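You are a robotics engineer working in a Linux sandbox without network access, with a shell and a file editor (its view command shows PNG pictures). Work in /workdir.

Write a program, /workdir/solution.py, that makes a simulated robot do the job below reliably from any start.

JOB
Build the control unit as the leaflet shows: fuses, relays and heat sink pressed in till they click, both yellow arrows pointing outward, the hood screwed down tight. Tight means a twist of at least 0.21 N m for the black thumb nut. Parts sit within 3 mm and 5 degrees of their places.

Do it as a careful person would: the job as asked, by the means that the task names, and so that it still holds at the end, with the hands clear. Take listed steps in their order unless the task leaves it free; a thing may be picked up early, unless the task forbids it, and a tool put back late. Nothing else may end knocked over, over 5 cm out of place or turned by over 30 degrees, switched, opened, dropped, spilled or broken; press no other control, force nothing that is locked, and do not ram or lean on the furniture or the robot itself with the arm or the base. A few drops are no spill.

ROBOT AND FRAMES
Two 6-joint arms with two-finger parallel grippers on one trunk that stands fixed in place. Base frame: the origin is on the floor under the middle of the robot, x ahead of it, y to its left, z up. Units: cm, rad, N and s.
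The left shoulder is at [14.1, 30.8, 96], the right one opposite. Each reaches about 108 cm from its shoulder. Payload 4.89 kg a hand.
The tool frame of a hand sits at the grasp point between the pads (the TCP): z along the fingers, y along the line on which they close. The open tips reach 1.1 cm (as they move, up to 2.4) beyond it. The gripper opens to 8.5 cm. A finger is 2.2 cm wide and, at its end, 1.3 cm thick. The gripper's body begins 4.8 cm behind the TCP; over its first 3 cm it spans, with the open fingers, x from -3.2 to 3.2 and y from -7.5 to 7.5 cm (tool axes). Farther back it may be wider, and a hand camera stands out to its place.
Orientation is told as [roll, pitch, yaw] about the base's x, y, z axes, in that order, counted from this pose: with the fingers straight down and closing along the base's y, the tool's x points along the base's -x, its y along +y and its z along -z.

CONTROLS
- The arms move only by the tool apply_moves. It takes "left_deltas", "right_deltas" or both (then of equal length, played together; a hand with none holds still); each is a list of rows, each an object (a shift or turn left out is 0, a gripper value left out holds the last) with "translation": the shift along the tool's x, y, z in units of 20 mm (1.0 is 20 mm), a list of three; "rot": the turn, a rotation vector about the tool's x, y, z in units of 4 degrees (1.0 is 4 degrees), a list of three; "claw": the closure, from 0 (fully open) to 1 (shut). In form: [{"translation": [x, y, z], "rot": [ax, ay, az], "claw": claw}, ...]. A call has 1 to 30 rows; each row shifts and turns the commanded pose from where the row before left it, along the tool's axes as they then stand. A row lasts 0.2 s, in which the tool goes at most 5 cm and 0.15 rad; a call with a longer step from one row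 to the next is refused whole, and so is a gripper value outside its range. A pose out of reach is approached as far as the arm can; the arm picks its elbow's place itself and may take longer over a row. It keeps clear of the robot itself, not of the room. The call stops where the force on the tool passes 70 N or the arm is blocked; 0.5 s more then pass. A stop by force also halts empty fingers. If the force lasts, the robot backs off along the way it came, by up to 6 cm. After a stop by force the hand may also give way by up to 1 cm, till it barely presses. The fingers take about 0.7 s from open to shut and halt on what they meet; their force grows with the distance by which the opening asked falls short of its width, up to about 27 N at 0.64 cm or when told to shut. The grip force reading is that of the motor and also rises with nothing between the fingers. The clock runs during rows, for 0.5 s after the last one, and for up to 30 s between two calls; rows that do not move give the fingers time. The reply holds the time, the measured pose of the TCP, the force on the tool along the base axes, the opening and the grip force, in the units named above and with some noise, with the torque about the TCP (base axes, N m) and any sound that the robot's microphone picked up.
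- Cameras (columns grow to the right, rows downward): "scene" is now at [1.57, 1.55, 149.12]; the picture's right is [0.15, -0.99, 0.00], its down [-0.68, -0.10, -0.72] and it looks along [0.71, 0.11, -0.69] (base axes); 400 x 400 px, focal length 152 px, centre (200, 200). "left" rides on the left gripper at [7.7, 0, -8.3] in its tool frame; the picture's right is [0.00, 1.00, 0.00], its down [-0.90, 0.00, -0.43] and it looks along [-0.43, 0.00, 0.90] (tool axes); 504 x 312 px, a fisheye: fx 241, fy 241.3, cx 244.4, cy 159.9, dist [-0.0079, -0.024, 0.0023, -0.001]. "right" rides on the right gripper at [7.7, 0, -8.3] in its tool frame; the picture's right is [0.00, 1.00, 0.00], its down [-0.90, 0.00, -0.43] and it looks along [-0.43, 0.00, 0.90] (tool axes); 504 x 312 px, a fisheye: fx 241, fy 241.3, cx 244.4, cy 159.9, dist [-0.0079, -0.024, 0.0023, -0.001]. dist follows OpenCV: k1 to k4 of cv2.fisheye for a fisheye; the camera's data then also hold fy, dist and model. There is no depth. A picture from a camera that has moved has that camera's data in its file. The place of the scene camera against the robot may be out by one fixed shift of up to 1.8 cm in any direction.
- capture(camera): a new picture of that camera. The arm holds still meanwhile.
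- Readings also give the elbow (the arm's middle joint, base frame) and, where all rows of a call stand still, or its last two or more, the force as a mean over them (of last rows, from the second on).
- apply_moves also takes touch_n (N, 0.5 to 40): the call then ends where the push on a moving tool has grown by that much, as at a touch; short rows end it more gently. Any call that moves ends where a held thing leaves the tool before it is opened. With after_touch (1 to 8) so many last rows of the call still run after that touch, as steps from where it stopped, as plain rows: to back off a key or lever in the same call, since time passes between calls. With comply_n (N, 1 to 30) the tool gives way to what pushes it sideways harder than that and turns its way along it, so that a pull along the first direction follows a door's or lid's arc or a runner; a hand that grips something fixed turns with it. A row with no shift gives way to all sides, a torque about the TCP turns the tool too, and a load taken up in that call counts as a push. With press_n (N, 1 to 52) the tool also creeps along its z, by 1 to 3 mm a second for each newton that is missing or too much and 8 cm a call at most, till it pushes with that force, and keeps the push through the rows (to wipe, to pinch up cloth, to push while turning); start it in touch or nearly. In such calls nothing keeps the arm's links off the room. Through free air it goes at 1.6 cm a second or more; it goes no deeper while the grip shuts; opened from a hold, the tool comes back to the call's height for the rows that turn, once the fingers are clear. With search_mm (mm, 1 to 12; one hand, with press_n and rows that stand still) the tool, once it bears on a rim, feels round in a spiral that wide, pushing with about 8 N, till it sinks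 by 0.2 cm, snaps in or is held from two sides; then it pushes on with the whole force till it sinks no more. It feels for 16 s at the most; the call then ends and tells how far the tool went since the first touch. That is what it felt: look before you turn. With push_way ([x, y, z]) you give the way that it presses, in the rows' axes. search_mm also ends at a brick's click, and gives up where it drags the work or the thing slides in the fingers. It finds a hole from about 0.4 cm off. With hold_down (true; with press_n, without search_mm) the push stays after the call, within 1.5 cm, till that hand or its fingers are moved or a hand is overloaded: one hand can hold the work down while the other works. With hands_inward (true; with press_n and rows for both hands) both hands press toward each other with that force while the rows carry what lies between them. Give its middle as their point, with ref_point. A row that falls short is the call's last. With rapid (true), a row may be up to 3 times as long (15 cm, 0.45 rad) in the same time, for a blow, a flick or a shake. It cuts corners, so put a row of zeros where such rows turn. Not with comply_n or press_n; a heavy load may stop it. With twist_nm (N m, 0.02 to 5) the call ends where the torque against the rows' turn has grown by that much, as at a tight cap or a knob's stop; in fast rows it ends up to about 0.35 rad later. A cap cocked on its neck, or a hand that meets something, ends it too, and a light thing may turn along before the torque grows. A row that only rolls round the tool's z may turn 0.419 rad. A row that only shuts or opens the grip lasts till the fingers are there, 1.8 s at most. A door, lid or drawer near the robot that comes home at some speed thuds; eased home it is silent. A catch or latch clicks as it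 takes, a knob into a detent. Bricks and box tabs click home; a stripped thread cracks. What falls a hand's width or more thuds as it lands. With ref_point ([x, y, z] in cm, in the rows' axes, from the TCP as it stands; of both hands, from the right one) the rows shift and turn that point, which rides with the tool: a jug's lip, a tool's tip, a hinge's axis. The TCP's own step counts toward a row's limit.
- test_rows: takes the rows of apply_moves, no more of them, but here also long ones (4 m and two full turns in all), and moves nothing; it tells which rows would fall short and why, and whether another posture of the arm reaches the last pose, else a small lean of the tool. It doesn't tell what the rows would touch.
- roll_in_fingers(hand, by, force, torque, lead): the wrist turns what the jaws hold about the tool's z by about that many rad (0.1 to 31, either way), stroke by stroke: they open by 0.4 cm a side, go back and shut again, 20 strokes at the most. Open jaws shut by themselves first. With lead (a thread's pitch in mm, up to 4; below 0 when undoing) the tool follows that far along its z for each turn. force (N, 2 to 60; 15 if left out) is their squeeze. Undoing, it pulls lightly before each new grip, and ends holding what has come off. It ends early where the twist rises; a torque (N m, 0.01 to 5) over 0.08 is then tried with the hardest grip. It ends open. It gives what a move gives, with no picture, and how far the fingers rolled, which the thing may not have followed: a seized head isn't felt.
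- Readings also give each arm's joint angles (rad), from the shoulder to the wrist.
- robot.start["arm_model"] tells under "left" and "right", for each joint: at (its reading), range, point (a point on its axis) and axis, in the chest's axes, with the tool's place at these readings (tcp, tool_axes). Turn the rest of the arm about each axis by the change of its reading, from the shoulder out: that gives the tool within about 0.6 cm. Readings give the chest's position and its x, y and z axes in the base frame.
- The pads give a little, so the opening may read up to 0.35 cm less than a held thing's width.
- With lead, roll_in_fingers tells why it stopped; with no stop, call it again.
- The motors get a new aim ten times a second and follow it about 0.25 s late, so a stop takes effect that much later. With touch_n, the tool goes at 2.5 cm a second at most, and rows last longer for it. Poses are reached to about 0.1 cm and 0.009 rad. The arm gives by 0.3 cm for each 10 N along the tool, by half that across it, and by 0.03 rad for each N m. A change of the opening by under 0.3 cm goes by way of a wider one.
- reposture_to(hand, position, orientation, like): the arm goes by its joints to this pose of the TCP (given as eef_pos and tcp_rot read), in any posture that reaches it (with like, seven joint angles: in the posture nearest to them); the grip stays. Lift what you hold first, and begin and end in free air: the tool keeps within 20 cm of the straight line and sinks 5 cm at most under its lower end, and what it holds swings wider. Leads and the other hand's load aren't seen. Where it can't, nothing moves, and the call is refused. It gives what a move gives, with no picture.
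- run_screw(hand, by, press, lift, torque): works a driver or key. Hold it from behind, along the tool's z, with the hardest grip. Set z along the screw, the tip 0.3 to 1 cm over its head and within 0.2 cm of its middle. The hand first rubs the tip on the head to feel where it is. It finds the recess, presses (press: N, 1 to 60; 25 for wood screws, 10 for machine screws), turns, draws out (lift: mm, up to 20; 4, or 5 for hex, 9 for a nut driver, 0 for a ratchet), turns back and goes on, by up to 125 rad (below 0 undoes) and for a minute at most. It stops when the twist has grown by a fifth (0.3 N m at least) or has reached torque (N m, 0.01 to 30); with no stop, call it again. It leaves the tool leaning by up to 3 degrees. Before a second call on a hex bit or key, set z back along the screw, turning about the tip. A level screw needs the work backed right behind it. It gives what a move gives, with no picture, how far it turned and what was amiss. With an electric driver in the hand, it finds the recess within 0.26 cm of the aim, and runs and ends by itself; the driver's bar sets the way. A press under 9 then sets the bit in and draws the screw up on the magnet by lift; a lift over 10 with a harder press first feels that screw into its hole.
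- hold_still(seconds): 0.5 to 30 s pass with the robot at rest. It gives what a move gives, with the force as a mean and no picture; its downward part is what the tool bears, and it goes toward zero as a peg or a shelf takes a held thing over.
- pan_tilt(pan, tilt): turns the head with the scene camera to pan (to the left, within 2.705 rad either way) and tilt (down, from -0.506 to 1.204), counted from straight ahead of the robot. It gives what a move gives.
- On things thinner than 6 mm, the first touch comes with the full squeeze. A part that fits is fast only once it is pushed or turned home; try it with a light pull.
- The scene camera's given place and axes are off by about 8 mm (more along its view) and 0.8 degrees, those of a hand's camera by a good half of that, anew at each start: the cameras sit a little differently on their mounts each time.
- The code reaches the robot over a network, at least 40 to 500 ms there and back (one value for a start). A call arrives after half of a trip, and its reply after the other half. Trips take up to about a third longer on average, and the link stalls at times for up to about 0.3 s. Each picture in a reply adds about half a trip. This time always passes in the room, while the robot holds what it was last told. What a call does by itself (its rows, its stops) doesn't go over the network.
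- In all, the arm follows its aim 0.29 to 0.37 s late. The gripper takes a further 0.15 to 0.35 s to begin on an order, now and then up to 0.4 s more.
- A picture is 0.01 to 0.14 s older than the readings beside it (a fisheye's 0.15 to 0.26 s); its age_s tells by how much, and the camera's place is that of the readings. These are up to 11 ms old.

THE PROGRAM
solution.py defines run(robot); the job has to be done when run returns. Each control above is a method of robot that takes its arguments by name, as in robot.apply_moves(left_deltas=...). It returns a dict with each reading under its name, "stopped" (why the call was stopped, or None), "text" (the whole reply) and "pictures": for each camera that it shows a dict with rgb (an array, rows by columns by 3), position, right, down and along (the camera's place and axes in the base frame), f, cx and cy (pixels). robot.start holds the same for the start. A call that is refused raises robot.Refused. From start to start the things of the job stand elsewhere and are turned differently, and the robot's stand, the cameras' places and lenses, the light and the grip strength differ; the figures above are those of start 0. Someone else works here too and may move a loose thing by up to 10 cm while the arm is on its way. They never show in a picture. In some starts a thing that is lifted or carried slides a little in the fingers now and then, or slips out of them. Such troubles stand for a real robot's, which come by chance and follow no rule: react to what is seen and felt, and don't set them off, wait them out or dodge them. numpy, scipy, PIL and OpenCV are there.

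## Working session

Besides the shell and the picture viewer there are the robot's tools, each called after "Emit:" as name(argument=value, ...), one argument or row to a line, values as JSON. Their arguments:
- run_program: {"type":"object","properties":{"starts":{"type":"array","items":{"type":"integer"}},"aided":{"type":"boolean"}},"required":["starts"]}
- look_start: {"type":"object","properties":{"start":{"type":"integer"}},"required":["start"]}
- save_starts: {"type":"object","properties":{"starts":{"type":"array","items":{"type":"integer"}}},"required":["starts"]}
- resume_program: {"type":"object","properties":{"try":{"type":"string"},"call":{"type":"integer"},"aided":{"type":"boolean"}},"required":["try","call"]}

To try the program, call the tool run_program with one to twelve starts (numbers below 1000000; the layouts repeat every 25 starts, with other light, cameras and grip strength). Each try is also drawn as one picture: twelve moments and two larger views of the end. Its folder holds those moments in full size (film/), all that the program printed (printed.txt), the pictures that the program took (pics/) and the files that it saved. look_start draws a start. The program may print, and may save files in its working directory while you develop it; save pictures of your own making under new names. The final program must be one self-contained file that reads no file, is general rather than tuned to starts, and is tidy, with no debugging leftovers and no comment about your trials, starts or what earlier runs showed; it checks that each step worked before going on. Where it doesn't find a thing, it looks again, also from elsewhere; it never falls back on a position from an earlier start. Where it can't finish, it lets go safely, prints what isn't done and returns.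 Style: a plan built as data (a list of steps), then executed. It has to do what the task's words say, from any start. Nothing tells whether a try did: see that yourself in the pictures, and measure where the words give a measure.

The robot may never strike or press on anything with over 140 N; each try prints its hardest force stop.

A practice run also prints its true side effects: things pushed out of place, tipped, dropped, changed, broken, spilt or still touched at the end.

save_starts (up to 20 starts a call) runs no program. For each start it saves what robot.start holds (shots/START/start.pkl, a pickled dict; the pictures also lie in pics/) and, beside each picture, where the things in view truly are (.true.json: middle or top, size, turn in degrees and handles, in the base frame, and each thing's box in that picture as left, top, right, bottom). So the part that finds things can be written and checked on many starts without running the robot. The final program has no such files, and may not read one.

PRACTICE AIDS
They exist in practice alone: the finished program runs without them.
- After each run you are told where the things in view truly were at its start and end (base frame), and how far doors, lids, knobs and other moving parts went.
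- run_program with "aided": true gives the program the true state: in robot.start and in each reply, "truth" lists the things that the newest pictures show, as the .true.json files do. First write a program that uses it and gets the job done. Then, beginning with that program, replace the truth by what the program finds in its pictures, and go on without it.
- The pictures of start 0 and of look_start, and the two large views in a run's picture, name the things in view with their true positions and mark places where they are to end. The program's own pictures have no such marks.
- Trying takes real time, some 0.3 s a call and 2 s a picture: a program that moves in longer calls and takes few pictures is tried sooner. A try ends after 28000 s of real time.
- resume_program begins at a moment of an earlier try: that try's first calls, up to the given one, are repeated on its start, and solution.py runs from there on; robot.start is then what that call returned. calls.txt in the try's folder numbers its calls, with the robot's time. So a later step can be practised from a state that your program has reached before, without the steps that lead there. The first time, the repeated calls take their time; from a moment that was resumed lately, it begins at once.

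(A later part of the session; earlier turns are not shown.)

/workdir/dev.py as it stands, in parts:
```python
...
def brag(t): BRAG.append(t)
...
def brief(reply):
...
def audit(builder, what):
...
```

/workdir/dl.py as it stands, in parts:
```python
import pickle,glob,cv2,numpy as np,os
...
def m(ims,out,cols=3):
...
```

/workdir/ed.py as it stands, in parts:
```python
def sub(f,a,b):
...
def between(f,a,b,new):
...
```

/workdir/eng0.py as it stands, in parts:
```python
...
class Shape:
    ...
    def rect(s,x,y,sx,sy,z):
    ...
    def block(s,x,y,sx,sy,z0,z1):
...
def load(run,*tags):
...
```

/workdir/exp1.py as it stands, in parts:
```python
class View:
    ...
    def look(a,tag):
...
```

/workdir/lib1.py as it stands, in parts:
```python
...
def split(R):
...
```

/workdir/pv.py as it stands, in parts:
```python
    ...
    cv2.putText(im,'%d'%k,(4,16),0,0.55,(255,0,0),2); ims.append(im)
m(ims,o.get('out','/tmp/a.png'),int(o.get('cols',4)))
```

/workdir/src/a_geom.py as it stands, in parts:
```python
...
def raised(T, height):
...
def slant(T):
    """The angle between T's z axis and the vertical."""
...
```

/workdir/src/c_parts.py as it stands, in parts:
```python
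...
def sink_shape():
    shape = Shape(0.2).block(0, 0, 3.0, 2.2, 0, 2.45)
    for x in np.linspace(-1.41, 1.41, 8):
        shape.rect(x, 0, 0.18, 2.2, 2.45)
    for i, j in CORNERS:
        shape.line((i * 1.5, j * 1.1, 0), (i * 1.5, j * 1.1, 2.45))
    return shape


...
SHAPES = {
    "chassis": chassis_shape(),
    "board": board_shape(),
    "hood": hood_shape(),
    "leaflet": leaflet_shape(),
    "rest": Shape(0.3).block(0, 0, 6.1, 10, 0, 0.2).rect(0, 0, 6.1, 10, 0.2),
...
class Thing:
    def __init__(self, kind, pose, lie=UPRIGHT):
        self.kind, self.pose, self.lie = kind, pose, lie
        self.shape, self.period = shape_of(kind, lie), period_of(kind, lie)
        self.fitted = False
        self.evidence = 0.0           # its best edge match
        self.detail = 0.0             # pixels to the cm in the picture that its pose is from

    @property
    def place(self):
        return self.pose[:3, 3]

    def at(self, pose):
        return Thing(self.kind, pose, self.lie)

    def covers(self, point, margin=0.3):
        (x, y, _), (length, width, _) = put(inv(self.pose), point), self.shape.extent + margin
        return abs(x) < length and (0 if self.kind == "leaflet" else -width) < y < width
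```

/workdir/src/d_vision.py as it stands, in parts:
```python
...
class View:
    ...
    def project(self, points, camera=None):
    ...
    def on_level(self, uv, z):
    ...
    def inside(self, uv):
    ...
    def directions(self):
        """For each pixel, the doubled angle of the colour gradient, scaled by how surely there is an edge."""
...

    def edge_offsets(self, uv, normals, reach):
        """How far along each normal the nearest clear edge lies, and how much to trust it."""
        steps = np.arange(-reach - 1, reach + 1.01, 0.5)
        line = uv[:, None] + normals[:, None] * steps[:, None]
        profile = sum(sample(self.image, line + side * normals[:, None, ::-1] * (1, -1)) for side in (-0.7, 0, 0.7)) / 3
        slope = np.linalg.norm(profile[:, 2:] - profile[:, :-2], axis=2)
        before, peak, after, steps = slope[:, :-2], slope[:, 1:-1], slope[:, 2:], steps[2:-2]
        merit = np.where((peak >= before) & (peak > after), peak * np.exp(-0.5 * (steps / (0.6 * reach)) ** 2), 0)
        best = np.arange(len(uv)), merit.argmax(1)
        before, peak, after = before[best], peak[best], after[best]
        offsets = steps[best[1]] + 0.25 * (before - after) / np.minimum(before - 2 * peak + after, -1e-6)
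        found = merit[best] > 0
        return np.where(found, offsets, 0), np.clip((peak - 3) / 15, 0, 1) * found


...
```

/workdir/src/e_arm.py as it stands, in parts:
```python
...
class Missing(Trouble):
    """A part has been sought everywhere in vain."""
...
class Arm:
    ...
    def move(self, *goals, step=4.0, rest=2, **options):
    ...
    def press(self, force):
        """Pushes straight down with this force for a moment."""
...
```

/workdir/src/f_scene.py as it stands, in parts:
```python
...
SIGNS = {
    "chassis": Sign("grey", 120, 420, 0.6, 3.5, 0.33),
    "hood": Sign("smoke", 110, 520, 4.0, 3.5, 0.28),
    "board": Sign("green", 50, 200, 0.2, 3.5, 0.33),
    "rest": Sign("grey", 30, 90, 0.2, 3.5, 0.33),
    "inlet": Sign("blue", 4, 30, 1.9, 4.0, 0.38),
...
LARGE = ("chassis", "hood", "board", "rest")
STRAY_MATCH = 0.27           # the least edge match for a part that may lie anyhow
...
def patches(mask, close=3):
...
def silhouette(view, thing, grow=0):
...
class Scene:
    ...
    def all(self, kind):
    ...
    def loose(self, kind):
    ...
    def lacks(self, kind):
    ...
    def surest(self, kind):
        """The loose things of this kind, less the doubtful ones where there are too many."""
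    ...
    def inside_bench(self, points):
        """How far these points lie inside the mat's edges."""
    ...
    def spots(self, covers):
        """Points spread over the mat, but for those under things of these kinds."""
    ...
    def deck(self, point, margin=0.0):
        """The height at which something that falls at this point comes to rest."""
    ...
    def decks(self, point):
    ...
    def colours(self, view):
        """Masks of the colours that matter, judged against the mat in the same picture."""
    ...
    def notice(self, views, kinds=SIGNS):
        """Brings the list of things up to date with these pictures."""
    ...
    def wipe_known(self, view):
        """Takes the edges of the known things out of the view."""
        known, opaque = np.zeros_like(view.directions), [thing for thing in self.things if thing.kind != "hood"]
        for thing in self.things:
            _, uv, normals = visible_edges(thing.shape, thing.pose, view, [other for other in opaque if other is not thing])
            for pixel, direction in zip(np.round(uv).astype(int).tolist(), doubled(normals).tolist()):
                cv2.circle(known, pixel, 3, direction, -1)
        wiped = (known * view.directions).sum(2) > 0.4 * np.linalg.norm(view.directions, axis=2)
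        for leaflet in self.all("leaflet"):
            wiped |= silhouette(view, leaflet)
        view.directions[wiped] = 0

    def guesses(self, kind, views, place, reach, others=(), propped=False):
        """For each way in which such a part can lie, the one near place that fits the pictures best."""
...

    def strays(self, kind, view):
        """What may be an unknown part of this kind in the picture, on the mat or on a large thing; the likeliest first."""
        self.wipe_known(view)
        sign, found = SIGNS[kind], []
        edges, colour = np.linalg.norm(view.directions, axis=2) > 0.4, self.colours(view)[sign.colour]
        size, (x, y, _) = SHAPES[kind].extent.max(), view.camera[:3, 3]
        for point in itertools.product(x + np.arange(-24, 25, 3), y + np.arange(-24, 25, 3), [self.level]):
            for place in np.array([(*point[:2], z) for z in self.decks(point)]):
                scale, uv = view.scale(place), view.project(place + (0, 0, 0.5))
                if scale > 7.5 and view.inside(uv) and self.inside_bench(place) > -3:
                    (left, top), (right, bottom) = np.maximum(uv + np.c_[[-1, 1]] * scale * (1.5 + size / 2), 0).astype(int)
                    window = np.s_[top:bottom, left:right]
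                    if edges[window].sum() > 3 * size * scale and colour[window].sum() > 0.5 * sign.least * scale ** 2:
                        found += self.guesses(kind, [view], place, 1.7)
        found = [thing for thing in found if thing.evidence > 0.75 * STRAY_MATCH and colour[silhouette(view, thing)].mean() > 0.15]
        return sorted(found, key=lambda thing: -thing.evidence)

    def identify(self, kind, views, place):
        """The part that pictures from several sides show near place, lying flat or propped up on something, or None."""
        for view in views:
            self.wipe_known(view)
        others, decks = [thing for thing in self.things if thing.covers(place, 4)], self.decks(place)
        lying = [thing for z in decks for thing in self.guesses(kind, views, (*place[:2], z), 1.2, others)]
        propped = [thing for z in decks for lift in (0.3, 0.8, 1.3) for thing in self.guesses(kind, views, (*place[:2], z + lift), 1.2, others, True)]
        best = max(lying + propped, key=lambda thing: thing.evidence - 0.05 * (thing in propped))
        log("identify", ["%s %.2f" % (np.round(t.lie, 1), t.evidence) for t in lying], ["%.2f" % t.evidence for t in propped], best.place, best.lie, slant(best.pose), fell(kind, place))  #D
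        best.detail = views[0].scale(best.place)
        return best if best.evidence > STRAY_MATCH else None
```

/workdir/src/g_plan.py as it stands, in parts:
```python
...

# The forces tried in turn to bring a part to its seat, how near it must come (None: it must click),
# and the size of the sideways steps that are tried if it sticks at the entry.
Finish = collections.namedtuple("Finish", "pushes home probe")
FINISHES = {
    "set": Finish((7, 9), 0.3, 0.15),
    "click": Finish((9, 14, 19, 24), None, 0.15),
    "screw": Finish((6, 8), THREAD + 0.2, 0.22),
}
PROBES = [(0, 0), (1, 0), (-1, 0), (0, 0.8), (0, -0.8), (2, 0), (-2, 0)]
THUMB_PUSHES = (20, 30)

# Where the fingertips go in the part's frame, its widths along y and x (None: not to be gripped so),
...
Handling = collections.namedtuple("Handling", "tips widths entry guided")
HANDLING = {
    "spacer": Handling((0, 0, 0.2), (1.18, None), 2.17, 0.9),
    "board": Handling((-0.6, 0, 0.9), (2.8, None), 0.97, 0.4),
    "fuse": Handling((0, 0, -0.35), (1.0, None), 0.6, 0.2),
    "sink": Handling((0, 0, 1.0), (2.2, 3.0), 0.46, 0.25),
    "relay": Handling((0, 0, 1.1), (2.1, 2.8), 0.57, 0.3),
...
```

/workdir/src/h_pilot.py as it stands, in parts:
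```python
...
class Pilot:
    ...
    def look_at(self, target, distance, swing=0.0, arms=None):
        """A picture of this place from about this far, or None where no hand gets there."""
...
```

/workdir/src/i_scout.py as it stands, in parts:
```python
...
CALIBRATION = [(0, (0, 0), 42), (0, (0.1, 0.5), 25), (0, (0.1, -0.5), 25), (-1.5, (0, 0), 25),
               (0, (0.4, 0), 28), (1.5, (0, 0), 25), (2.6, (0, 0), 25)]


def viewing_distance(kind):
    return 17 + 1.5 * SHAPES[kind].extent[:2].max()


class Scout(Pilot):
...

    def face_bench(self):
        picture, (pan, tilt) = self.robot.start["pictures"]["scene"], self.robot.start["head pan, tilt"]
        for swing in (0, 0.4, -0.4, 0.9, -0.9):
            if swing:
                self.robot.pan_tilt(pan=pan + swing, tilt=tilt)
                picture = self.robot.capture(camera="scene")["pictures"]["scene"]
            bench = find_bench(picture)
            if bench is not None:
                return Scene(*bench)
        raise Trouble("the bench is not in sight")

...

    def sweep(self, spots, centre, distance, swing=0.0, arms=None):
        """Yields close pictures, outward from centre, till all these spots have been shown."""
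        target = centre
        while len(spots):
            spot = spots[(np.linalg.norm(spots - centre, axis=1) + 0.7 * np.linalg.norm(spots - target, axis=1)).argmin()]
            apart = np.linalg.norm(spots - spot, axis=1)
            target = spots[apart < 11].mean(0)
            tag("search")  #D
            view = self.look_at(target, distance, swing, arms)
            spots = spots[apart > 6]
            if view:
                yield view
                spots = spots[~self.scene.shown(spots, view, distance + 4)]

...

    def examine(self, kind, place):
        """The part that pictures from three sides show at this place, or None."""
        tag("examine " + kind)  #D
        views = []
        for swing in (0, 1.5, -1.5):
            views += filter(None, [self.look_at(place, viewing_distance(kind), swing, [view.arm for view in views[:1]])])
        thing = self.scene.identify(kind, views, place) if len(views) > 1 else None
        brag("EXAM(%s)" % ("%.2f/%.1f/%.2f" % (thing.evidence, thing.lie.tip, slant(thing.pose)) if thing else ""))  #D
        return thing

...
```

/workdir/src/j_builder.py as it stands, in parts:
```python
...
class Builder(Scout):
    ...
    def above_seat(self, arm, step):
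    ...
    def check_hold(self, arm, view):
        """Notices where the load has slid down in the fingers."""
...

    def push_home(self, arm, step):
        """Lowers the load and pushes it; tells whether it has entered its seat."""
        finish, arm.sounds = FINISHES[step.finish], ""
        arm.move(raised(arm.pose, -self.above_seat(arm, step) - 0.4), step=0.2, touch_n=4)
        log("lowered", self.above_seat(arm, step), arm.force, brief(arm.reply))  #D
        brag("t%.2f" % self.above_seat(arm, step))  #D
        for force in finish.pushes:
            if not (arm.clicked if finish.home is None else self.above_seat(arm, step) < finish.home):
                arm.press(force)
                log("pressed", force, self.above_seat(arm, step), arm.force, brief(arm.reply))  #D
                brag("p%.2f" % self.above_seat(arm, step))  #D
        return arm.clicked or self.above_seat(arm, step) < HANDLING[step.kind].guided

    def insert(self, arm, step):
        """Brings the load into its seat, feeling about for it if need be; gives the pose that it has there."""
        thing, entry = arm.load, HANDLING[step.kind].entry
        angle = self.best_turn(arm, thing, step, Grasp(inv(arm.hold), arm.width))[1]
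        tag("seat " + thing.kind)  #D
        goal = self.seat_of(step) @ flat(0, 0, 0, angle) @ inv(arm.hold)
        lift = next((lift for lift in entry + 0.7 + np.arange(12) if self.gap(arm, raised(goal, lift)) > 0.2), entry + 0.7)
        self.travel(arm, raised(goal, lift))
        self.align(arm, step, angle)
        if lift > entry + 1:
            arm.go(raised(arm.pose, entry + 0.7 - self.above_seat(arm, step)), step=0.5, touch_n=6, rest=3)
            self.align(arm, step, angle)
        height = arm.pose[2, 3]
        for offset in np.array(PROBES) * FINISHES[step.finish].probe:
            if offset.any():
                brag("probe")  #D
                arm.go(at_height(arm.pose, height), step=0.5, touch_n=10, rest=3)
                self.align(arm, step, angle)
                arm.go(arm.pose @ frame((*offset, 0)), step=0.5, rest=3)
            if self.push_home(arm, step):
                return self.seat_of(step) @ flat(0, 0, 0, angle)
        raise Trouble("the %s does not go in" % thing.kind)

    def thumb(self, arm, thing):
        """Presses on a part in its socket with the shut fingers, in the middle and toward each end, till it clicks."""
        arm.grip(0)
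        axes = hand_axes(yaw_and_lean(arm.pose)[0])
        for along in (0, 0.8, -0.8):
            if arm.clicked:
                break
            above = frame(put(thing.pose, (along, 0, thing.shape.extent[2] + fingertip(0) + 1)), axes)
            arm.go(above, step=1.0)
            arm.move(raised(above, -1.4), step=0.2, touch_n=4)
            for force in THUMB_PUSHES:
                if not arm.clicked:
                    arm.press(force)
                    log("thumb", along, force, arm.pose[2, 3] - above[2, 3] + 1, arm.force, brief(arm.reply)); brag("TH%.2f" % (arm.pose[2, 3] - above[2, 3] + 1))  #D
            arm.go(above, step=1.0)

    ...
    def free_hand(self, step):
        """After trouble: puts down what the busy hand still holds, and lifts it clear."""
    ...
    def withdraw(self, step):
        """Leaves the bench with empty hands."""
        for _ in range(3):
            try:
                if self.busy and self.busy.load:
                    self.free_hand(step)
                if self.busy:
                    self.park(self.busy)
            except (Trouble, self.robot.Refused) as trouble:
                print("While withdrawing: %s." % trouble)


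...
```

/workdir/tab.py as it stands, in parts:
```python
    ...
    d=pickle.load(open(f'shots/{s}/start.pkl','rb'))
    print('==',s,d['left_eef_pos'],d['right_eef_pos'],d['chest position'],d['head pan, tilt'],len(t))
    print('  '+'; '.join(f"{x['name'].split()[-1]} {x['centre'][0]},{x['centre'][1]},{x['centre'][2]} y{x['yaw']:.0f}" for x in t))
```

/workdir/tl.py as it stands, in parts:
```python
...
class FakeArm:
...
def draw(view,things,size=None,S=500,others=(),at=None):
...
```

```bash
cd /workdir; for s in 102 103 114; do echo == $s; grep "identify\|TROUBLE\|====" runs/020_start$s/dev.txt | sed 's/examine spacer//; s/Lie(spin=0, tip=/L(/; s/1.5707963267948966/90/' | cut -c1-230 | head -34; done
```

```text
== 102
======== step 0 spacer cpu 30
[67 163s seat spacer] TROUBLE DROP spacer
[79 194s ] identify ['[0 0] 0.28', '[0.  1.6] 0.38'] ['0.29', '0.31', '0.15', '0.32', '0.06', '0.10'] [ 70.293 -30.286  74.746] L(90) 0.000 TRUE [70.3, -30.3, 75.3] yaw 172.0 tilt 90
[100 245s ] identify ['[0 0] 0.27', '[0.  1.6] 0.37'] ['0.26', '0.35', '0.20', '0.35', '0.12', '0.10'] [ 72.93  -24.926  74.116] L(90) 0.000 TRUE [73.0, -24.9, 74.6] yaw 176.0 tilt 90
[121 301s ] identify ['[0 0] 0.56', '[0.  1.6] 0.25'] ['0.55', '0.17', '0.14', '0.11', '0.02', '0.16'] [ 74.54  -23.826  74.116] L(0) 0.000 TRUE [74.6, -23.8, 74.6] yaw -117.0 tilt 0
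======== step 1 spacer cpu 63
[153 369s seat spacer] TROUBLE DROP spacer
[165 398s ] identify ['[0 0] 0.24', '[0.  1.6] 0.39'] ['0.17', '0.28', '0.16', '0.25', '0.05', '0.15'] [ 92.502 -60.317  74.116] L(90) 0.000 TRUE [92.6, -60.3, 74.6] yaw -3.0 tilt 90
[186 448s ] identify ['[0 0] 0.58', '[0.  1.6] 0.25'] ['0.58', '0.17', '0.12', '0.15', '0.17', '0.16'] [ 88.72  -59.62   74.116] L(0) 0.000 TRUE [88.7, -59.6, 74.6] yaw -26.0 tilt 180
======== step 2 spacer cpu 82
[222 516s seat spacer] TROUBLE DROP spacer
[234 547s ] identify ['[0 0] 0.20', '[0.  1.6] 0.29'] ['0.26', '0.39', '0.14', '0.23', '-0.00', '0.08'] [ 80.228 -28.334  74.497] L(90) 0.325 TRUE [80.2, -28.3, 74.6] yaw 42.0 tilt 90
[240 562s close spacer] TROUBLE the fingers did not close on the spacer
[252 595s ] identify ['[0 0] 0.24', '[0.  1.6] 0.33'] ['0.22', '0.36', '0.14', '0.22', '0.01', '0.06'] [ 80.363 -28.17   74.116] L(90) 0.000 TRUE [80.4, -28.1, 74.6] yaw 42.0 tilt 90
[274 654s ] identify ['[0 0] 0.55', '[0.  1.6] 0.27'] ['0.25', '0.19', '0.15', '0.14', '0.03', '0.14'] [ 80.18  -28.015  74.116] L(0) 0.000 TRUE [80.2, -28.0, 74.6] yaw -25.0 tilt 0
======== step 3 spacer cpu 115
[306 722s seat spacer] TROUBLE DROP spacer
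[318 750s ] identify ['[0 0] 0.24', '[0.  1.6] 0.32'] ['0.26', '0.42', '0.13', '0.22', '0.03', '0.04'] [ 53.072 -11.452  74.502] L(90) 0.329 TRUE [53.1, -11.4, 74.6] yaw 63.0 tilt 90
[324 764s close spacer] TROUBLE the fingers did not close on the spacer
[336 793s ] identify ['[0 0] 0.06', '[0.  1.6] 0.02'] ['0.10', '0.03', '0.08', '0.03', '0.01', '-0.00'] [ 42.919 -18.927  74.276] L(0) 0.000 TRUE [53.5, -10.5, 74.6] yaw -116.0 tilt 90
[342 812s ] identify ['[0 0] 0.28', '[0.  1.6] 0.33'] ['0.27', '0.38', '0.12', '0.22', '0.03', '0.05'] [ 53.389 -10.571  74.116] L(90) 0.000 TRUE [53.5, -10.5, 74.6] yaw -116.0 tilt 90
[363 862s ] identify ['[0 0] 0.60', '[0.  1.6] 0.26'] ['0.59', '0.24', '0.15', '0.16', '0.02', '0.15'] [ 53.239 -10.586  74.116] L(0) 0.000 TRUE [53.3, -10.5, 74.6] yaw -46.0 tilt 0
[372 882s seat spacer] TROUBLE the spacer has slipped out
[384 910s ] identify ['[0 0] 0.22', '[0.  1.6] 0.31'] ['0.17', '0.26', '0.14', '0.28', '0.04', '0.08'] [ 54.369 -13.58   74.116] L(90) 0.000 TRUE [54.4, -13.5, 74.6] yaw 123.0 tilt 90
[405 959s ] identify ['[0 0] 0.57', '[0.  1.6] 0.23'] ['0.57', '0.22', '0.14', '0.14', '0.02', '0.15'] [ 55.448 -12.563  74.116] L(0) 0.000 TRUE [55.5, -12.5, 74.6] yaw -168.0 tilt 180
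======== step 4 board cpu 157
== 103
======== step 0 spacer cpu 40
[71 206s seat spacer] TROUBLE DROP spacer
[83 239s ] identify ['[0 0] 0.58', '[0.  1.6] 0.18'] ['0.61', '0.15', '0.13', '0.14', '0.14', '0.15'] [60.489 31.539 73.998] L(0) 0.000 TRUE [60.5, 31.5, 74.6] yaw 7.0 tilt 0
======== step 1 spacer cpu 52
[113 309s seat spacer] TROUBLE DROP spacer
[125 338s ] identify ['[0 0] 0.22', '[0.  1.6] 0.30'] ['0.19', '0.35', '0.10', '0.19', '0.03', '0.08'] [74.893  8.143 73.998] L(90) 0.000 TRUE [74.9, 8.1, 74.6] yaw 113.0 tilt 90
[146 397s ] identify ['[0 0] 0.58', '[0.  1.6] 0.22'] ['0.58', '0.21', '0.20', '0.16', '0.05', '0.07'] [69.416  7.139 73.998] L(0) 0.000 TRUE [69.4, 7.1, 74.6] yaw 172.0 tilt 0
======== step 2 spacer cpu 72
[178 471s seat spacer] TROUBLE DROP spacer
[190 509s ] identify ['[0 0] 0.15', '[0.  1.6] 0.24'] ['0.19', '0.17', '0.12', '0.21', '0.01', '0.10'] [72.215 31.218 74.628] L(90) 0.000 TRUE [72.2, 31.2, 75.3] yaw 24.0 tilt 90
[198 538s ] identify ['[0 0] 0.11', '[0.  1.6] 0.10'] ['0.12', '0.07', '0.10', '0.04', '0.09', '0.07'] [78.635 20.062 74.628] L(0) 0.000 TRUE [70.7, 20.1, 75.3] yaw -173.0 tilt 0
[206 564s ] identify ['[0 0] 0.17', '[0.  1.6] 0.14'] ['0.15', '0.11', '0.12', '0.16', '0.12', '0.10'] [78.661 32.031 74.628] L(0) 0.000 TRUE [72.2, 31.2, 75.3] yaw 24.0 tilt 90
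[222 606s ] identify ['[0 0] 0.08', '[0.  1.6] 0.07', '[0 0] 0.01', '[0.  1.6] 0.04'] ['0.08', '0.15', '0.08', '-0.01', '0.04', '0.01', '0.03', '0.03', '0.02', '0.02', '-0.00', '-0.02'] [86.331  3.548 74.05 ] L(90) 0.057 TRUE [70.
[253 702s ] identify ['[0 0] -0.00', '[0.  1.6] 0.09', '[0 0] 0.01', '[0.  1.6] 0.03'] ['-0.02', '0.14', '-0.03', '0.14', '-0.04', '-0.02', '0.02', '0.05', '0.02', '0.01', '0.02', '0.01'] [ 84.981 -11.362  74.099] L(90) 0.186 
[274 772s ] identify ['[0 0] 0.09', '[0.  1.6] 0.10'] ['-0.01', '0.03', '0.05', '0.06', '0.07', '0.07'] [67.397 59.969 74.158] L(90) 0.000 
======== step 3 spacer cpu 200
[335 928s ] identify ['[0 0] 0.22', '[0.  1.6] 0.22'] ['0.27', '0.32', '0.11', '0.37', '0.03', '0.10'] [72.221 31.169 75.069] L(90) 0.144 TRUE [72.2, 31.2, 75.3] yaw 24.0 tilt 90
[340 940s close spacer] TROUBLE the fingers met something above the spacer
[352 976s ] identify ['[0 0] 0.21', '[0.  1.6] 0.26'] ['0.23', '0.16', '0.13', '0.20', '0.01', '0.18'] [72.209 31.192 74.628] L(90) 0.000 TRUE [72.2, 31.2, 75.3] yaw 24.0 tilt 90
[370 1040s ] identify ['[0 0] 0.01', '[0.  1.6] 0.02'] ['0.02', '0.04', '0.02', '0.04', '0.02', '0.04'] [58.322 13.48  73.998] L(90) 0.000 TRUE [70.7, 20.1, 75.3] yaw -173.0 tilt 0
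[419 1167s ] identify ['[0 0] 0.07', '[0.  1.6] 0.15', '[0 0] -0.02', '[0.  1.6] 0.01'] ['0.06', '0.12', '0.09', '0.02', '-0.03', '0.04', '-0.01', '-0.02', '0.00', '-0.00', '-0.01', '0.04'] [ 84.68  -13.863  73.998] L(90) 0.000 TR
[440 1225s ] identify ['[0 0] 0.02', '[0.  1.6] 0.07'] ['0.03', '0.10', '0.04', '0.03', '0.03', '0.04'] [65.188 61.222 74.158] L(90) 0.000 
[456 1279s ] identify ['[0 0] 0.17', '[0.  1.6] 0.21'] ['0.19', '0.27', '0.11', '0.31', '0.03', '0.17'] [72.221 31.209 75.057] L(90) 0.176 TRUE [72.2, 31.2, 75.3] yaw 24.0 tilt 90
[461 1292s close spacer] TROUBLE the fingers met something above the spacer
[473 1328s ] identify ['[0 0] 0.20', '[0.  1.6] 0.25'] ['0.20', '0.35', '0.12', '0.15', '0.05', '0.07'] [72.179 31.174 75.08 ] L(90) 0.154 TRUE [72.2, 31.2, 75.3] yaw 24.0 tilt 90
[478 1340s close spacer] TROUBLE the fingers met something above the spacer
[490 1376s ] identify ['[0 0] 0.21', '[0.  1.6] 0.24'] ['0.24', '0.31', '0.15', '0.27', '0.04', '0.08'] [72.241 31.139 74.941] L(90) 0.154 TRUE [72.2, 31.2, 75.3] yaw 24.0 tilt 90
[493 1384s close spacer] TROUBLE the spacer is not where it was
[505 1421s ] identify ['[0 0] 0.22', '[0.  1.6] 0.22'] ['0.24', '0.30', '0.14', '0.20', '0.04', '0.18'] [72.19  31.164 75.081] L(90) 0.152 TRUE [72.2, 31.2, 75.3] yaw 24.0 tilt 90
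[508 1430s close spacer] TROUBLE the spacer is not where it was
[520 1469s ] identify ['[0 0] 0.19', '[0.  1.6] 0.28'] ['0.25', '0.29', '0.13', '0.17', '0.10', '0.09'] [72.222 31.173 74.628] L(90) 0.000 TRUE [72.2, 31.2, 75.3] yaw 24.0 tilt 90
[523 1478s close spacer] TROUBLE the spacer is not where it was
[535 1516s ] identify ['[0 0] 0.22', '[0.  1.6] 0.24'] ['0.20', '0.25', '0.10', '0.35', '0.00', '0.16'] [72.241 31.218 75.102] L(90) 0.207 TRUE [72.2, 31.2, 75.3] yaw 24.0 tilt 90
[540 1529s close spacer] TROUBLE the fingers met something above the spacer
== 114
======== step 0 spacer cpu 28
[66 166s seat spacer] TROUBLE DROP spacer
[78 195s ] identify ['[0 0] 0.26', '[0.  1.6] 0.33'] ['0.23', '0.23', '0.21', '0.24', '0.13', '0.10'] [ 67.878 -34.19   74.781] L(90) 0.000 TRUE [67.9, -34.1, 75.3] yaw 39.0 tilt 90
[100 257s ] identify ['[0 0] 0.55', '[0.  1.6] 0.25'] ['0.54', '0.20', '0.22', '0.15', '0.03', '0.14'] [ 64.08  -25.549  74.151] L(0) 0.000 TRUE [64.1, -25.5, 74.6] yaw -28.0 tilt 0
======== step 1 spacer cpu 47
[136 327s seat spacer] TROUBLE DROP spacer
[148 354s ] identify ['[0 0] 0.09', '[0.  1.6] 0.15', '[0 0] 0.15', '[0.  1.6] 0.29'] ['0.12', '0.11', '0.13', '0.31', '0.14', '0.31', '0.13', '0.29', '0.14', '0.26', '-0.03', '0.10'] [ 85.557 -42.036  74.781] L(90) 0.000 TRUE [85
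[169 422s ] identify ['[0 0] 0.52', '[0.  1.6] 0.23'] ['0.53', '0.29', '0.26', '0.14', '0.23', '0.16'] [ 88.291 -38.634  74.151] L(0) 0.000 TRUE [88.3, -38.6, 74.6] yaw 4.0 tilt 180
======== step 2 spacer cpu 74
[200 492s seat spacer] TROUBLE DROP spacer
[212 525s ] identify ['[0 0] 0.04', '[0.  1.6] 0.06', '[0 0] 0.18', '[0.  1.6] 0.24'] ['0.16', '0.21', '0.20', '0.24', '0.21', '0.17', '0.21', '0.27', '0.20', '0.17', '0.14', '0.09'] [ 73.678 -31.23   74.781] L(90) 0.000 
[218 545s ] identify ['[0 0] 0.02', '[0.  1.6] 0.06'] ['0.05', '0.04', '0.09', '0.02', '0.06', '0.02'] [ 75.434 -45.787  74.781] L(90) 0.000 
[250 643s ] identify ['[0 0] 0.05', '[0.  1.6] 0.06'] ['0.06', '0.04', '0.05', '0.01', '0.01', '0.03'] [ 79.705 -44.845  74.781] L(90) 0.000 
[278 718s ] identify ['[0 0] 0.04', '[0.  1.6] 0.06'] ['0.00', '0.06', '0.05', '0.05', '0.06', '0.04'] [72.4    2.413 74.311] L(90) 0.000 
[286 745s ] identify ['[0 0] 0.03', '[0.  1.6] 0.09'] ['-0.02', '0.16', '-0.03', '0.04', '0.04', '0.05'] [74.802  5.678 74.446] L(90) 0.116 
[292 764s ] identify ['[0 0] 0.02', '[0.  1.6] 0.08'] ['-0.01', '0.05', '-0.02', '-0.01', '0.05', '0.05'] [71.431  5.058 74.311] L(90) 0.000 
[300 793s ] identify ['[0 0] 0.07', '[0.  1.6] 0.03'] ['0.05', '0.07', '0.05', '0.06', '0.01', '0.07'] [74.888  3.11  74.311] L(0) 0.000 
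======== step 3 spacer cpu 198
[343 894s ] identify ['[0 0] 0.09', '[0.  1.6] 0.14', '[0 0] 0.19', '[0.  1.6] 0.33'] ['0.20', '0.22', '0.21', '0.33', '0.22', '0.20', '0.21', '0.31', '0.11', '0.20', '0.13', '0.09'] [ 73.71  -31.248  74.781] L(90) 0.000 
[364 950s ] identify ['[0 0] 0.26', '[0.  1.6] 0.28'] ['0.25', '0.28', '0.20', '0.22', '0.08', '0.16'] [ 64.352 -27.591  74.151] L(90) 0.000 TRUE [64.4, -27.6, 74.6] yaw -96.0 tilt 90
[385 1003s ] identify ['[0 0] 0.55', '[0.  1.6] 0.22'] ['0.56', '0.25', '0.55', '0.15', '0.17', '0.11'] [ 63.948 -27.482  74.151] L(0) 0.000 TRUE [64.0, -27.5, 74.6] yaw -72.0 tilt 0
[397 1033s seat spacer] TROUBLE DROP spacer
[411 1076s ] identify ['[0 0] 0.11', '[0.  1.6] 0.09'] ['0.03', '0.08', '0.06', '0.10', '0.11', '0.05'] [ 72.788 -31.505  74.781] L(0) 0.000 TRUE [66.9, -36.9, 75.3] yaw -44.0 tilt 0
[423 1114s ] identify ['[0 0] 0.27', '[0.  1.6] 0.35'] ['0.26', '0.32', '0.18', '0.30', '0.17', '0.27'] [ 57.48  -21.95   74.151] L(90) 0.000 TRUE [57.5, -22.0, 74.6] yaw 16.0 tilt 90
[445 1169s ] identify ['[0 0] 0.51', '[0.  1.6] 0.22'] ['0.53', '0.17', '0.13', '0.15', '0.15', '0.12'] [ 57.413 -22.433  74.151] L(0) 0.000 TRUE [57.4, -22.4, 74.6] yaw -11.0 tilt 0
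======== step 4 board cpu 270
```

```bash
cd /workdir; tail -qn1 runs/019*/printed.txt runs/020*/printed.txt; ls -l --time-style=full-iso runs/021_start140/{solution.py,film.png} runs/021_start141/{solution.py,film.png}; cat t7.py; cat ed.py
```

```text
real 1445 s, cpu 93 s, calls 451, pictures 134, clock 1272.8
real 1778 s, cpu 408 s, calls 771, pictures 336, clock 1625.5
real 1264 s, cpu 67 s, calls 401, pictures 118, clock 1178.4
real 730 s, cpu 82 s, calls 272, pictures 96, clock 608.2
real 1310 s, cpu 91 s, calls 413, pictures 123, clock 1149.7
real 1519 s, cpu 101 s, calls 485, pictures 147, clock 1354.3
real 1392 s, cpu 77 s, calls 460, pictures 135, clock 1327.6
real 1325 s, cpu 92 s, calls 446, pictures 140, clock 1171.8
real 1511 s, cpu 113 s, calls 464, pictures 139, clock 1345.0
real 2370 s, cpu 656 s, calls 1036, pictures 477, clock 2147.9
real 2428 s, cpu 545 s, calls 1185, pictures 554, clock 2306.1
real 689 s, cpu 85 s, calls 253, pictures 75, clock 576.6
real 2333 s, cpu 840 s, calls 1048, pictures 461, clock 2667.3
real 743 s, cpu 156 s, calls 424, pictures 130, clock 997.1
real 1163 s, cpu 361 s, calls 559, pictures 213, clock 1585.4
real 937 s, cpu 269 s, calls 462, pictures 165, clock 1204.2
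-rw-r--r-- 1 agent agent 1089507 1970-01-01 00:00:00.000000000 +0000 runs/021_start140/film.png
-rw-r--r-- 1 agent agent   88689 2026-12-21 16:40:14.037819147 +0000 runs/021_start140/solution.py
-rw-r--r-- 1 agent agent 1136012 1970-01-01 00:00:00.000000000 +0000 runs/021_start141/film.png
-rw-r--r-- 1 agent agent   88689 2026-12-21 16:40:15.465514852 +0000 runs/021_start141/solution.py
"""kinematic dry run of the routes on the 25 layouts"""
from tl import *
def go(s,*goals,**o):
    s.rows=0; last=s.pose
    for g in goals: s.rows+=len(s.between(last,g,o.get('step',4))); last=g
    s.top=max(g[2,3] for g in goals)-s.pose[2,3]; s.pose=goals[-1]
Arm.go=go; Arm.look=lambda s:True
def grip(s,o): s.opening=o
Arm.grip=grip
FALL=os.environ.get('FALL','').split(); rng=np.random.default_rng(int(os.environ.get('SEED',0)))
for n in map(int,sys.argv[1:] or range(25)):
    t0=time.time(); b=fake_builder(n); out=[]
    for a in b.arms: a.pose=frame((42,np.copysign(36,a.shoulder[1]),108),hand_axes(0)); a.calibrated=True
    hands=sorted(b.arms,key=lambda a:a is not b.fitter)
    for step in PLAN:
        if not b.scene.loose(step.kind):
            t=Thing(step.kind,b.seat_of(step)); t.fitted=True; b.scene.things.append(t); continue
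        t=b.scene.loose(step.kind)[0]
        try:
          if FALL and t.kind in FALL:
            b.scene.things.remove(t); seat=b.seat_of(step)[:3,3]; start=t.place
            lies=[UPRIGHT]+TOPPLED.get(t.kind,[]); t=Thing(t.kind,np.eye(4),lies[rng.integers(len(lies))])
            for _ in range(200):
                p=start+(seat-start)*rng.random()+rng.normal(0,2,3); t.pose=flat(*p[:2],b.scene.deck(p)-t.shape.bottom,rng.uniform(0,6.3))
                balls=np.c_[put(raised(t.pose,0.1),t.shape.balls[:,:3]),t.shape.balls[:,3]]
                if b.scene.clearance(balls)>0 and b.scene.inside_bench(p)>1: break
            b.scene.things.append(t); out.append('[%s %.1f z%.1f]'%(t.kind,t.lie.tip,t.place[2]-74))
          for _ in range(6):
            if not b.look_at(t.place,viewing_distance(t.kind)): out.append('**nolook '+t.kind)
            a,g,slack,ready=b.choose(t,step)
            b.travel(a,raised(t.pose@g.tool,headroom(t)),g.width+1.3*slack)
            a.load,a.hold,a.width,a.opening=t,inv(g.tool),g.width,g.width; b.scene.things.remove(t); a.pose=raised(t.pose@g.tool,MARGIN+0.3)
            if ready: break
            if g.next_lie: a.hold=a.hold@g.next_frame; t=a.load=Thing(t.kind,a.load_pose,g.next_lie)
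            sp=b.free_spot(a,step); b.travel(a,raised(sp,MARGIN+0.3)@inv(a.hold)); out.append(('right-' if g.next_lie else 'down-')+t.kind[:3]+('!' if slack<1 else '')); a.pose=sp@inv(a.hold); b.release(a,sp,1.6)
          else: raise Trouble('rounds')
          entry=HANDLING[t.kind].entry; angle=b.best_turn(a,t,step,g)[1]; goal=b.seat_of(step)@flat(0,0,0,angle)@inv(a.hold)
          lift=next((lift for lift in entry+0.7+np.arange(12) if b.gap(a,raised(goal,lift))>0.2),entry+0.7)
          b.travel(a,raised(goal,lift)); out.append('%s%s'%(t.kind[:2],'%.1f'%slant(g.tool) if t.kind=='hood' else ''))
          a.pose=goal; t.fitted=True; b.release(a,b.seat_of(step)@flat(0,0,0,angle),0.4); b.travel(a,a.drawn_in(raised(a.pose,5))); a.opening=8.5
        except Trouble as e:
            out.append('**%s %s'%(t.kind,e)); b.scene.things=[u for u in b.scene.things if u is not t]; t=Thing(t.kind,b.seat_of(step)); t.fitted=True; b.scene.things.append(t)
            for a in b.arms: a.load=None; a.pose=frame((42,np.copysign(36,a.shoulder[1]),108),hand_axes(0))
    b.park(b.busy)
    print(n,b.fitter.side,'%.0fs'%(time.time()-t0),' '.join(out),flush=True)
def sub(f,a,b):
    f='/workdir/'+f; s=open(f).read(); assert s.count(a)==1,(f,s.count(a),a); open(f,'w').write(s.replace(a,b))
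def between(f,a,b,new):
    f='/workdir/'+f; s=open(f).read(); i=s.index(a); j=s.index(b,i) if b else len(s); open(f,'w').write(s[:i]+new+s[j:])
```

```bash
cd /workdir; cat runs/021_start141/pics/290_right.json | head -c 600; python - <<'E'
from tl import *
import json
F=sorted(glob.glob('runs/021_start141/pics/*.png'),key=lambda f:int(os.path.basename(f).split('_')[0]))
def V(f):
    p=json.load(open(f[:-3]+'json')); p['rgb']=cv2.imread(f)[...,::-1].copy(); return View(FakeArm(),p)
v=V('runs/021_start141/pics/290_right.png'); P=v.on_level(np.array([76.,190]),75.2); print(P)
ims=[]
for f in F:
    n=int(os.path.basename(f).split('_')[0])
    if n<290 or 'scene' in f: continue
    p=json.load(open(f[:-3]+'json'))
    if np.linalg.norm(np.array(p['position'])-P)>27: continue
    v=V(f); uv=v.project(P)
    if np.linalg.norm(uv-v.centre)<110:
        im=draw(v,[],size=50,S=250,at=uv); cv2.putText(im,str(n),(4,16),0,0.55,(255,0,0),2); ims.append(im)
print(len(ims)); m(ims[:18],'/tmp/a.png',6)
E
```

```text
{"position": [83.78, -31.46, 97.87], "right": [0.042, 0.9991, -0.0006], "down": [0.9021, -0.0377, 0.4301], "along": [0.4297, -0.0186, -0.9028], "f": 241.0, "cx": 244.4, "cy": 159.9, "fy": 241.3, "dist": [-0.0079, -0.024, 0.0023, -0.001], "model": "fisheye", "age_s": 0.233}[ 98.195 -55.366  75.2  ]
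60
```

View /tmp/a.png

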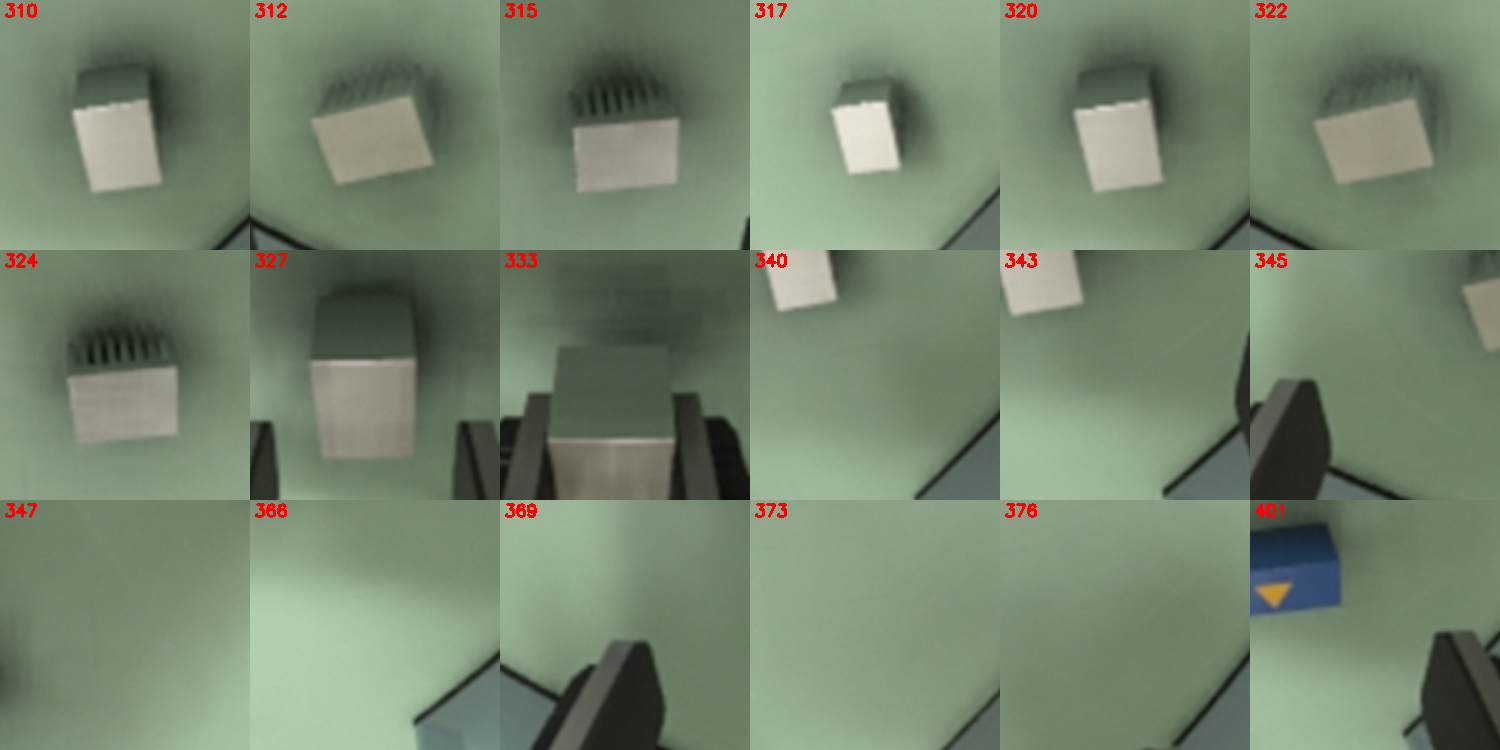

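```bash
cd /workdir; cp -r src old/src_021; python - <<'E'
from ed import *
sub('src/c_parts.py','shape = Shape(0.2).block(0, 0, 3.0, 2.2, 0, 2.45)\n','shape = Shape(0.2).block(0, 0, 3.0, 2.2, 0, 2.45).rect(0, 0, 3.0, 2.2, 0)\n')
# insertion
sub('src/g_plan.py','''PROBES = [(0, 0), (1, 0), (-1, 0), (0, 0.8), (0, -0.8), (2, 0), (-2, 0)]
THUMB_PUSHES = (20, 30)
''','''PROBES = [(0, 0), (1, 0), (-1, 0), (0, 0.8), (0, -0.8), (1.3, 0.8), (-1.3, -0.8), (1.3, -0.8), (-1.3, 0.8), (2.2, 0), (-2.2, 0)]
GENTLE = 14                  # N; a part that is not yet guided is pushed no harder
THUMB_PUSHES = (20, 30)
''')
sub('src/g_plan.py','"fuse": Handling((0, 0, -0.35), (1.0, None), 0.6, 0.2),','"fuse": Handling((0, 0, -0.35), (1.0, None), 0.6, 0.25),')
between('src/j_builder.py','    def push_home(','    def insert(','''    def push_home(self, arm, step):
        """Lowers the load and pushes it; tells whether it has entered its seat."""
        finish, guided, arm.sounds = FINISHES[step.finish], HANDLING[step.kind].guided, ""
        arm.move(raised(arm.pose, -self.above_seat(arm, step) - 0.4), step=0.2, touch_n=4)
        log("lowered", self.above_seat(arm, step), arm.force, brief(arm.reply))  #D
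        brag("t%.2f" % self.above_seat(arm, step))  #D
        for force in finish.pushes:
            height = self.above_seat(arm, step)
            if arm.clicked or height < finish.home or (force > GENTLE and height > guided):
                break
            arm.press(force)
            log("pressed", force, self.above_seat(arm, step), arm.force, brief(arm.reply))  #D
            brag("p%.2f" % self.above_seat(arm, step))  #D
        if step.finish == "click" and not arm.clicked:
            self.check_hold(arm, arm.look())
        return arm.clicked or self.above_seat(arm, step) < guided

''')
sub('src/g_plan.py','how near it must come (None: it must click),','how near it must come unless it clicks,')
sub('src/g_plan.py','Finish((9, 14, 19, 24), None, 0.15)','Finish((9, 14, 19, 24), -np.inf, 0.15)')
sub('src/j_builder.py','''in the middle and toward each end, till it clicks."""''','''till it clicks; on a fuse also toward each end."""''')
sub('src/j_builder.py','for along in (0, 0.8, -0.8):','for along in (0, 0.8, -0.8) if thing.kind == "fuse" else (0,):')
sub('src/j_builder.py','''            try:
                if self.busy and self.busy.load:
                    self.free_hand(step)
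''','''            try:
                if step:
                    self.free_hand(step)
''')
# strays
between('src/f_scene.py','    def strays(','    def identify(','''    def hinted(self, kind, view, place):
        """Whether the picture shows unknown edges and this kind's colour around the place."""
        sign, size = SIGNS[kind], SHAPES[kind].extent.max()
        scale, uv = view.scale(place), view.project(place + (0, 0, 0.5))
        (left, top), (right, bottom) = np.maximum(uv + np.c_[[-1, 1]] * scale * (1.5 + size / 2), 0).astype(int)
        window = np.s_[top:bottom, left:right]
        return (scale > 7 and view.inside(uv) and view.edges[window].sum() > 3 * size * scale
                and self.colours(view)[sign.colour][window].sum() > 0.5 * sign.least * scale ** 2)

    def around(self, point, reach):
        """Places all round this point where a fallen part could lie."""
        points = [point + (x, y, 0) for x, y in itertools.product(np.arange(-reach, reach + 1, 3), repeat=2)]
        return [np.array([*point[:2], z]) for point in points if self.inside_bench(point) > -3 for z in self.decks(point)]

    def blots(self, kind, view):
        """Places on the bare mat where the picture shows something of about this kind's size."""
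        bare, size = self.colours(view)["seen"].copy(), 2 * np.linalg.norm(np.ptp(SHAPES[kind].points, axis=0))
        for thing in self.things:
            bare &= ~silhouette(view, thing, 2)
        pieces = [view.on_level(np.argwhere(labels == index)[:, ::-1], self.level + 0.5) for _, _, labels, index in patches(view.edges & bare, 7)]
        return [np.array([*piece.mean(0)[:2], self.level]) for piece in pieces
                if 0.15 * size < np.ptp(piece, axis=0).max() < size and self.inside_bench(piece.mean(0)) > 0]

    def strays(self, kind, views, places):
        """What may be an unknown part of this kind at these places; the likeliest first."""
        for view in views:
            self.wipe_known(view)
        found = [thing for place in places if 2 * sum(self.hinted(kind, view, place) for view in views) >= len(views)
                 for thing in self.guesses(kind, views, place, 1.7) if thing.evidence > 0.6 * STRAY_MATCH]
        return sorted(found, key=lambda thing: -thing.evidence)

''')
sub('src/f_scene.py','''        view.directions[wiped] = 0
''','''        view.directions[wiped] = 0
''')
sub('src/d_vision.py','''    def edge_offsets(''','''    @property
    def edges(self):
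        return np.linalg.norm(self.directions, axis=2) > 0.4

    def edge_offsets(''')
between('src/i_scout.py','    def examine(',None,'''    def look_round(self, place, distance, swing=0.0):
        """Pictures of a place from three sides."""
        views = []
        for aside in (0, 1.5, -1.5):
            views += filter(None, [self.look_at(place, distance, swing + aside, [view.arm for view in views[:1]])])
        return views

    def examine(self, kind, views, places, examined):
        """Takes a closer look at the best guesses that these pictures give for these places; gives the part, or None."""
        strays = self.scene.strays(kind, views, places)
        log("strays", len(places), ["%.2f %s" % (t.evidence, t.place.round(1)) for t in strays[:4]])  #D
        fresh = (stray for stray in strays if all(np.linalg.norm(stray.place - place) > 1.5 for place in examined))
        for stray in itertools.islice(fresh, 2):
            examined.append(stray.place)
            tag("examine " + kind)  #D
            close = self.look_round(stray.place, viewing_distance(kind))
            thing = self.scene.identify(kind, close, stray.place) if len(close) > 1 else None
            brag("EXAM(%s)" % ("%.2f/%.1f/%.2f" % (thing.evidence, thing.lie.tip, slant(thing.pose)) if thing else ""))  #D
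            if thing:
                self.scene.things.append(thing)
                return thing
        return None

    def search_around(self, kind, centre, reach, swing):
        """Seeks a small part that may lie anyhow, on the mat or on a large thing, around this place."""
        tag("around " + kind)  #D
        centre = np.array([*centre[:2], self.scene.deck(centre)])
        views = self.look_round(centre, viewing_distance(kind) + reach / 2, swing)
        return self.examine(kind, views, self.scene.around(centre, reach), []) if views else None

    def search_mat(self, kind, centre, swing):
        """Seeks a small part that may lie anyhow all over the bare mat."""
        scene, examined = self.scene, []
        brag("SWEEP")  #D
        for view in self.sweep(scene.spots(["leaflet", *LARGE]), centre, 25, swing):
            if thing := self.examine(kind, [view], scene.blots(kind, view), examined):
                return thing
        return None

    def searches(self, kind, near):
        """The ways to seek a thing of this kind, the most promising first."""
        lost, unit_place = self.scene.last_seen.get(kind, near), self.scene.all("chassis")[0].place
        if kind in LARGE:
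            return [functools.partial(self.search, [kind], lost, viewing_distance(kind) + 4, swing) for swing in (0, 1.3, -1.3)]
        return [lambda: self.search_around(kind, lost, 9, 0), lambda: self.search_mat(kind, lost, 0),
                lambda: self.search_around(kind, unit_place, 12, 0.7), lambda: self.search_mat(kind, lost, 1.3),
                lambda: self.search_around(kind, lost, 6, -0.7)]

    def find(self, kind, near):
        """A loose thing of this kind that a close look has just confirmed: a lost one, else the one nearest to this place."""
        scene, searches = self.scene, self.searches(kind, near)
        if scene.lacks(kind) and kind in scene.last_seen and (stray := searches.pop(0)()):
            return stray
        while self.clock < TIME_LIMIT:
            if scene.loose(kind):
                thing = min(scene.surest(kind), key=lambda thing: np.linalg.norm(thing.place - near))
                tag("hover " + kind)  #D
                scene.notice(list(filter(None, [self.look_at(thing.place, viewing_distance(kind))])))
                audit(self, "hover")  #D
                if thing in scene.things:
                    return thing
            elif not searches:
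                break
            elif stray := searches.pop(0)():
                return stray
        raise Missing("no %s is in sight" % kind)
''')
sub('src/i_scout.py','''def viewing_distance(kind):''','''TIME_LIMIT = 3600        # s; after this no more parts are sought


def viewing_distance(kind):''')
sub('src/i_scout.py','''(2.6, (0, 0), 25)]


TIME''','''(2.6, (0, 0), 25)]
TIME''')
sub('src/i_scout.py','''    def face_bench(self):''','''    @property
    def clock(self):
        return max(arm.reply["clock"] for arm in self.arms)

    def face_bench(self):''')
sub('src/i_scout.py','def sweep(self, spots, centre, distance, swing=0.0, arms=None):','def sweep(self, spots, centre, distance, swing=0.0):')
sub('src/i_scout.py','view = self.look_at(target, distance, swing, arms)','view = self.look_at(target, distance, swing)')
E
grep -n "def find" -A22 src/i_scout.py | tail -24
```

```text
65-        """Finds the bench and the chassis, calibrates the cameras and takes stock of the parts."""
66-        self.scene = self.face_bench()
67-        for arm in self.arms:
68-            arm.go(at_height(arm.pose, HIGH), rest=0)
69-        self.park(self.arms[1])
--
172:    def find(self, kind, near):
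173-        """A loose thing of this kind that a close look has just confirmed: a lost one, else the one nearest to this place."""
174-        scene, searches = self.scene, self.searches(kind, near)
175-        if scene.lacks(kind) and kind in scene.last_seen and (stray := searches.pop(0)()):
176-            return stray
177-        while self.clock < TIME_LIMIT:
178-            if scene.loose(kind):
179-                thing = min(scene.surest(kind), key=lambda thing: np.linalg.norm(thing.place - near))
180-                tag("hover " + kind)  #D
181-                scene.notice(list(filter(None, [self.look_at(thing.place, viewing_distance(kind))])))
182-                audit(self, "hover")  #D
183-                if thing in scene.things:
184-                    return thing
185-            elif not searches:
186-                break
187-            elif stray := searches.pop(0)():
188-                return stray
189-        raise Missing("no %s is in sight" % kind)
```

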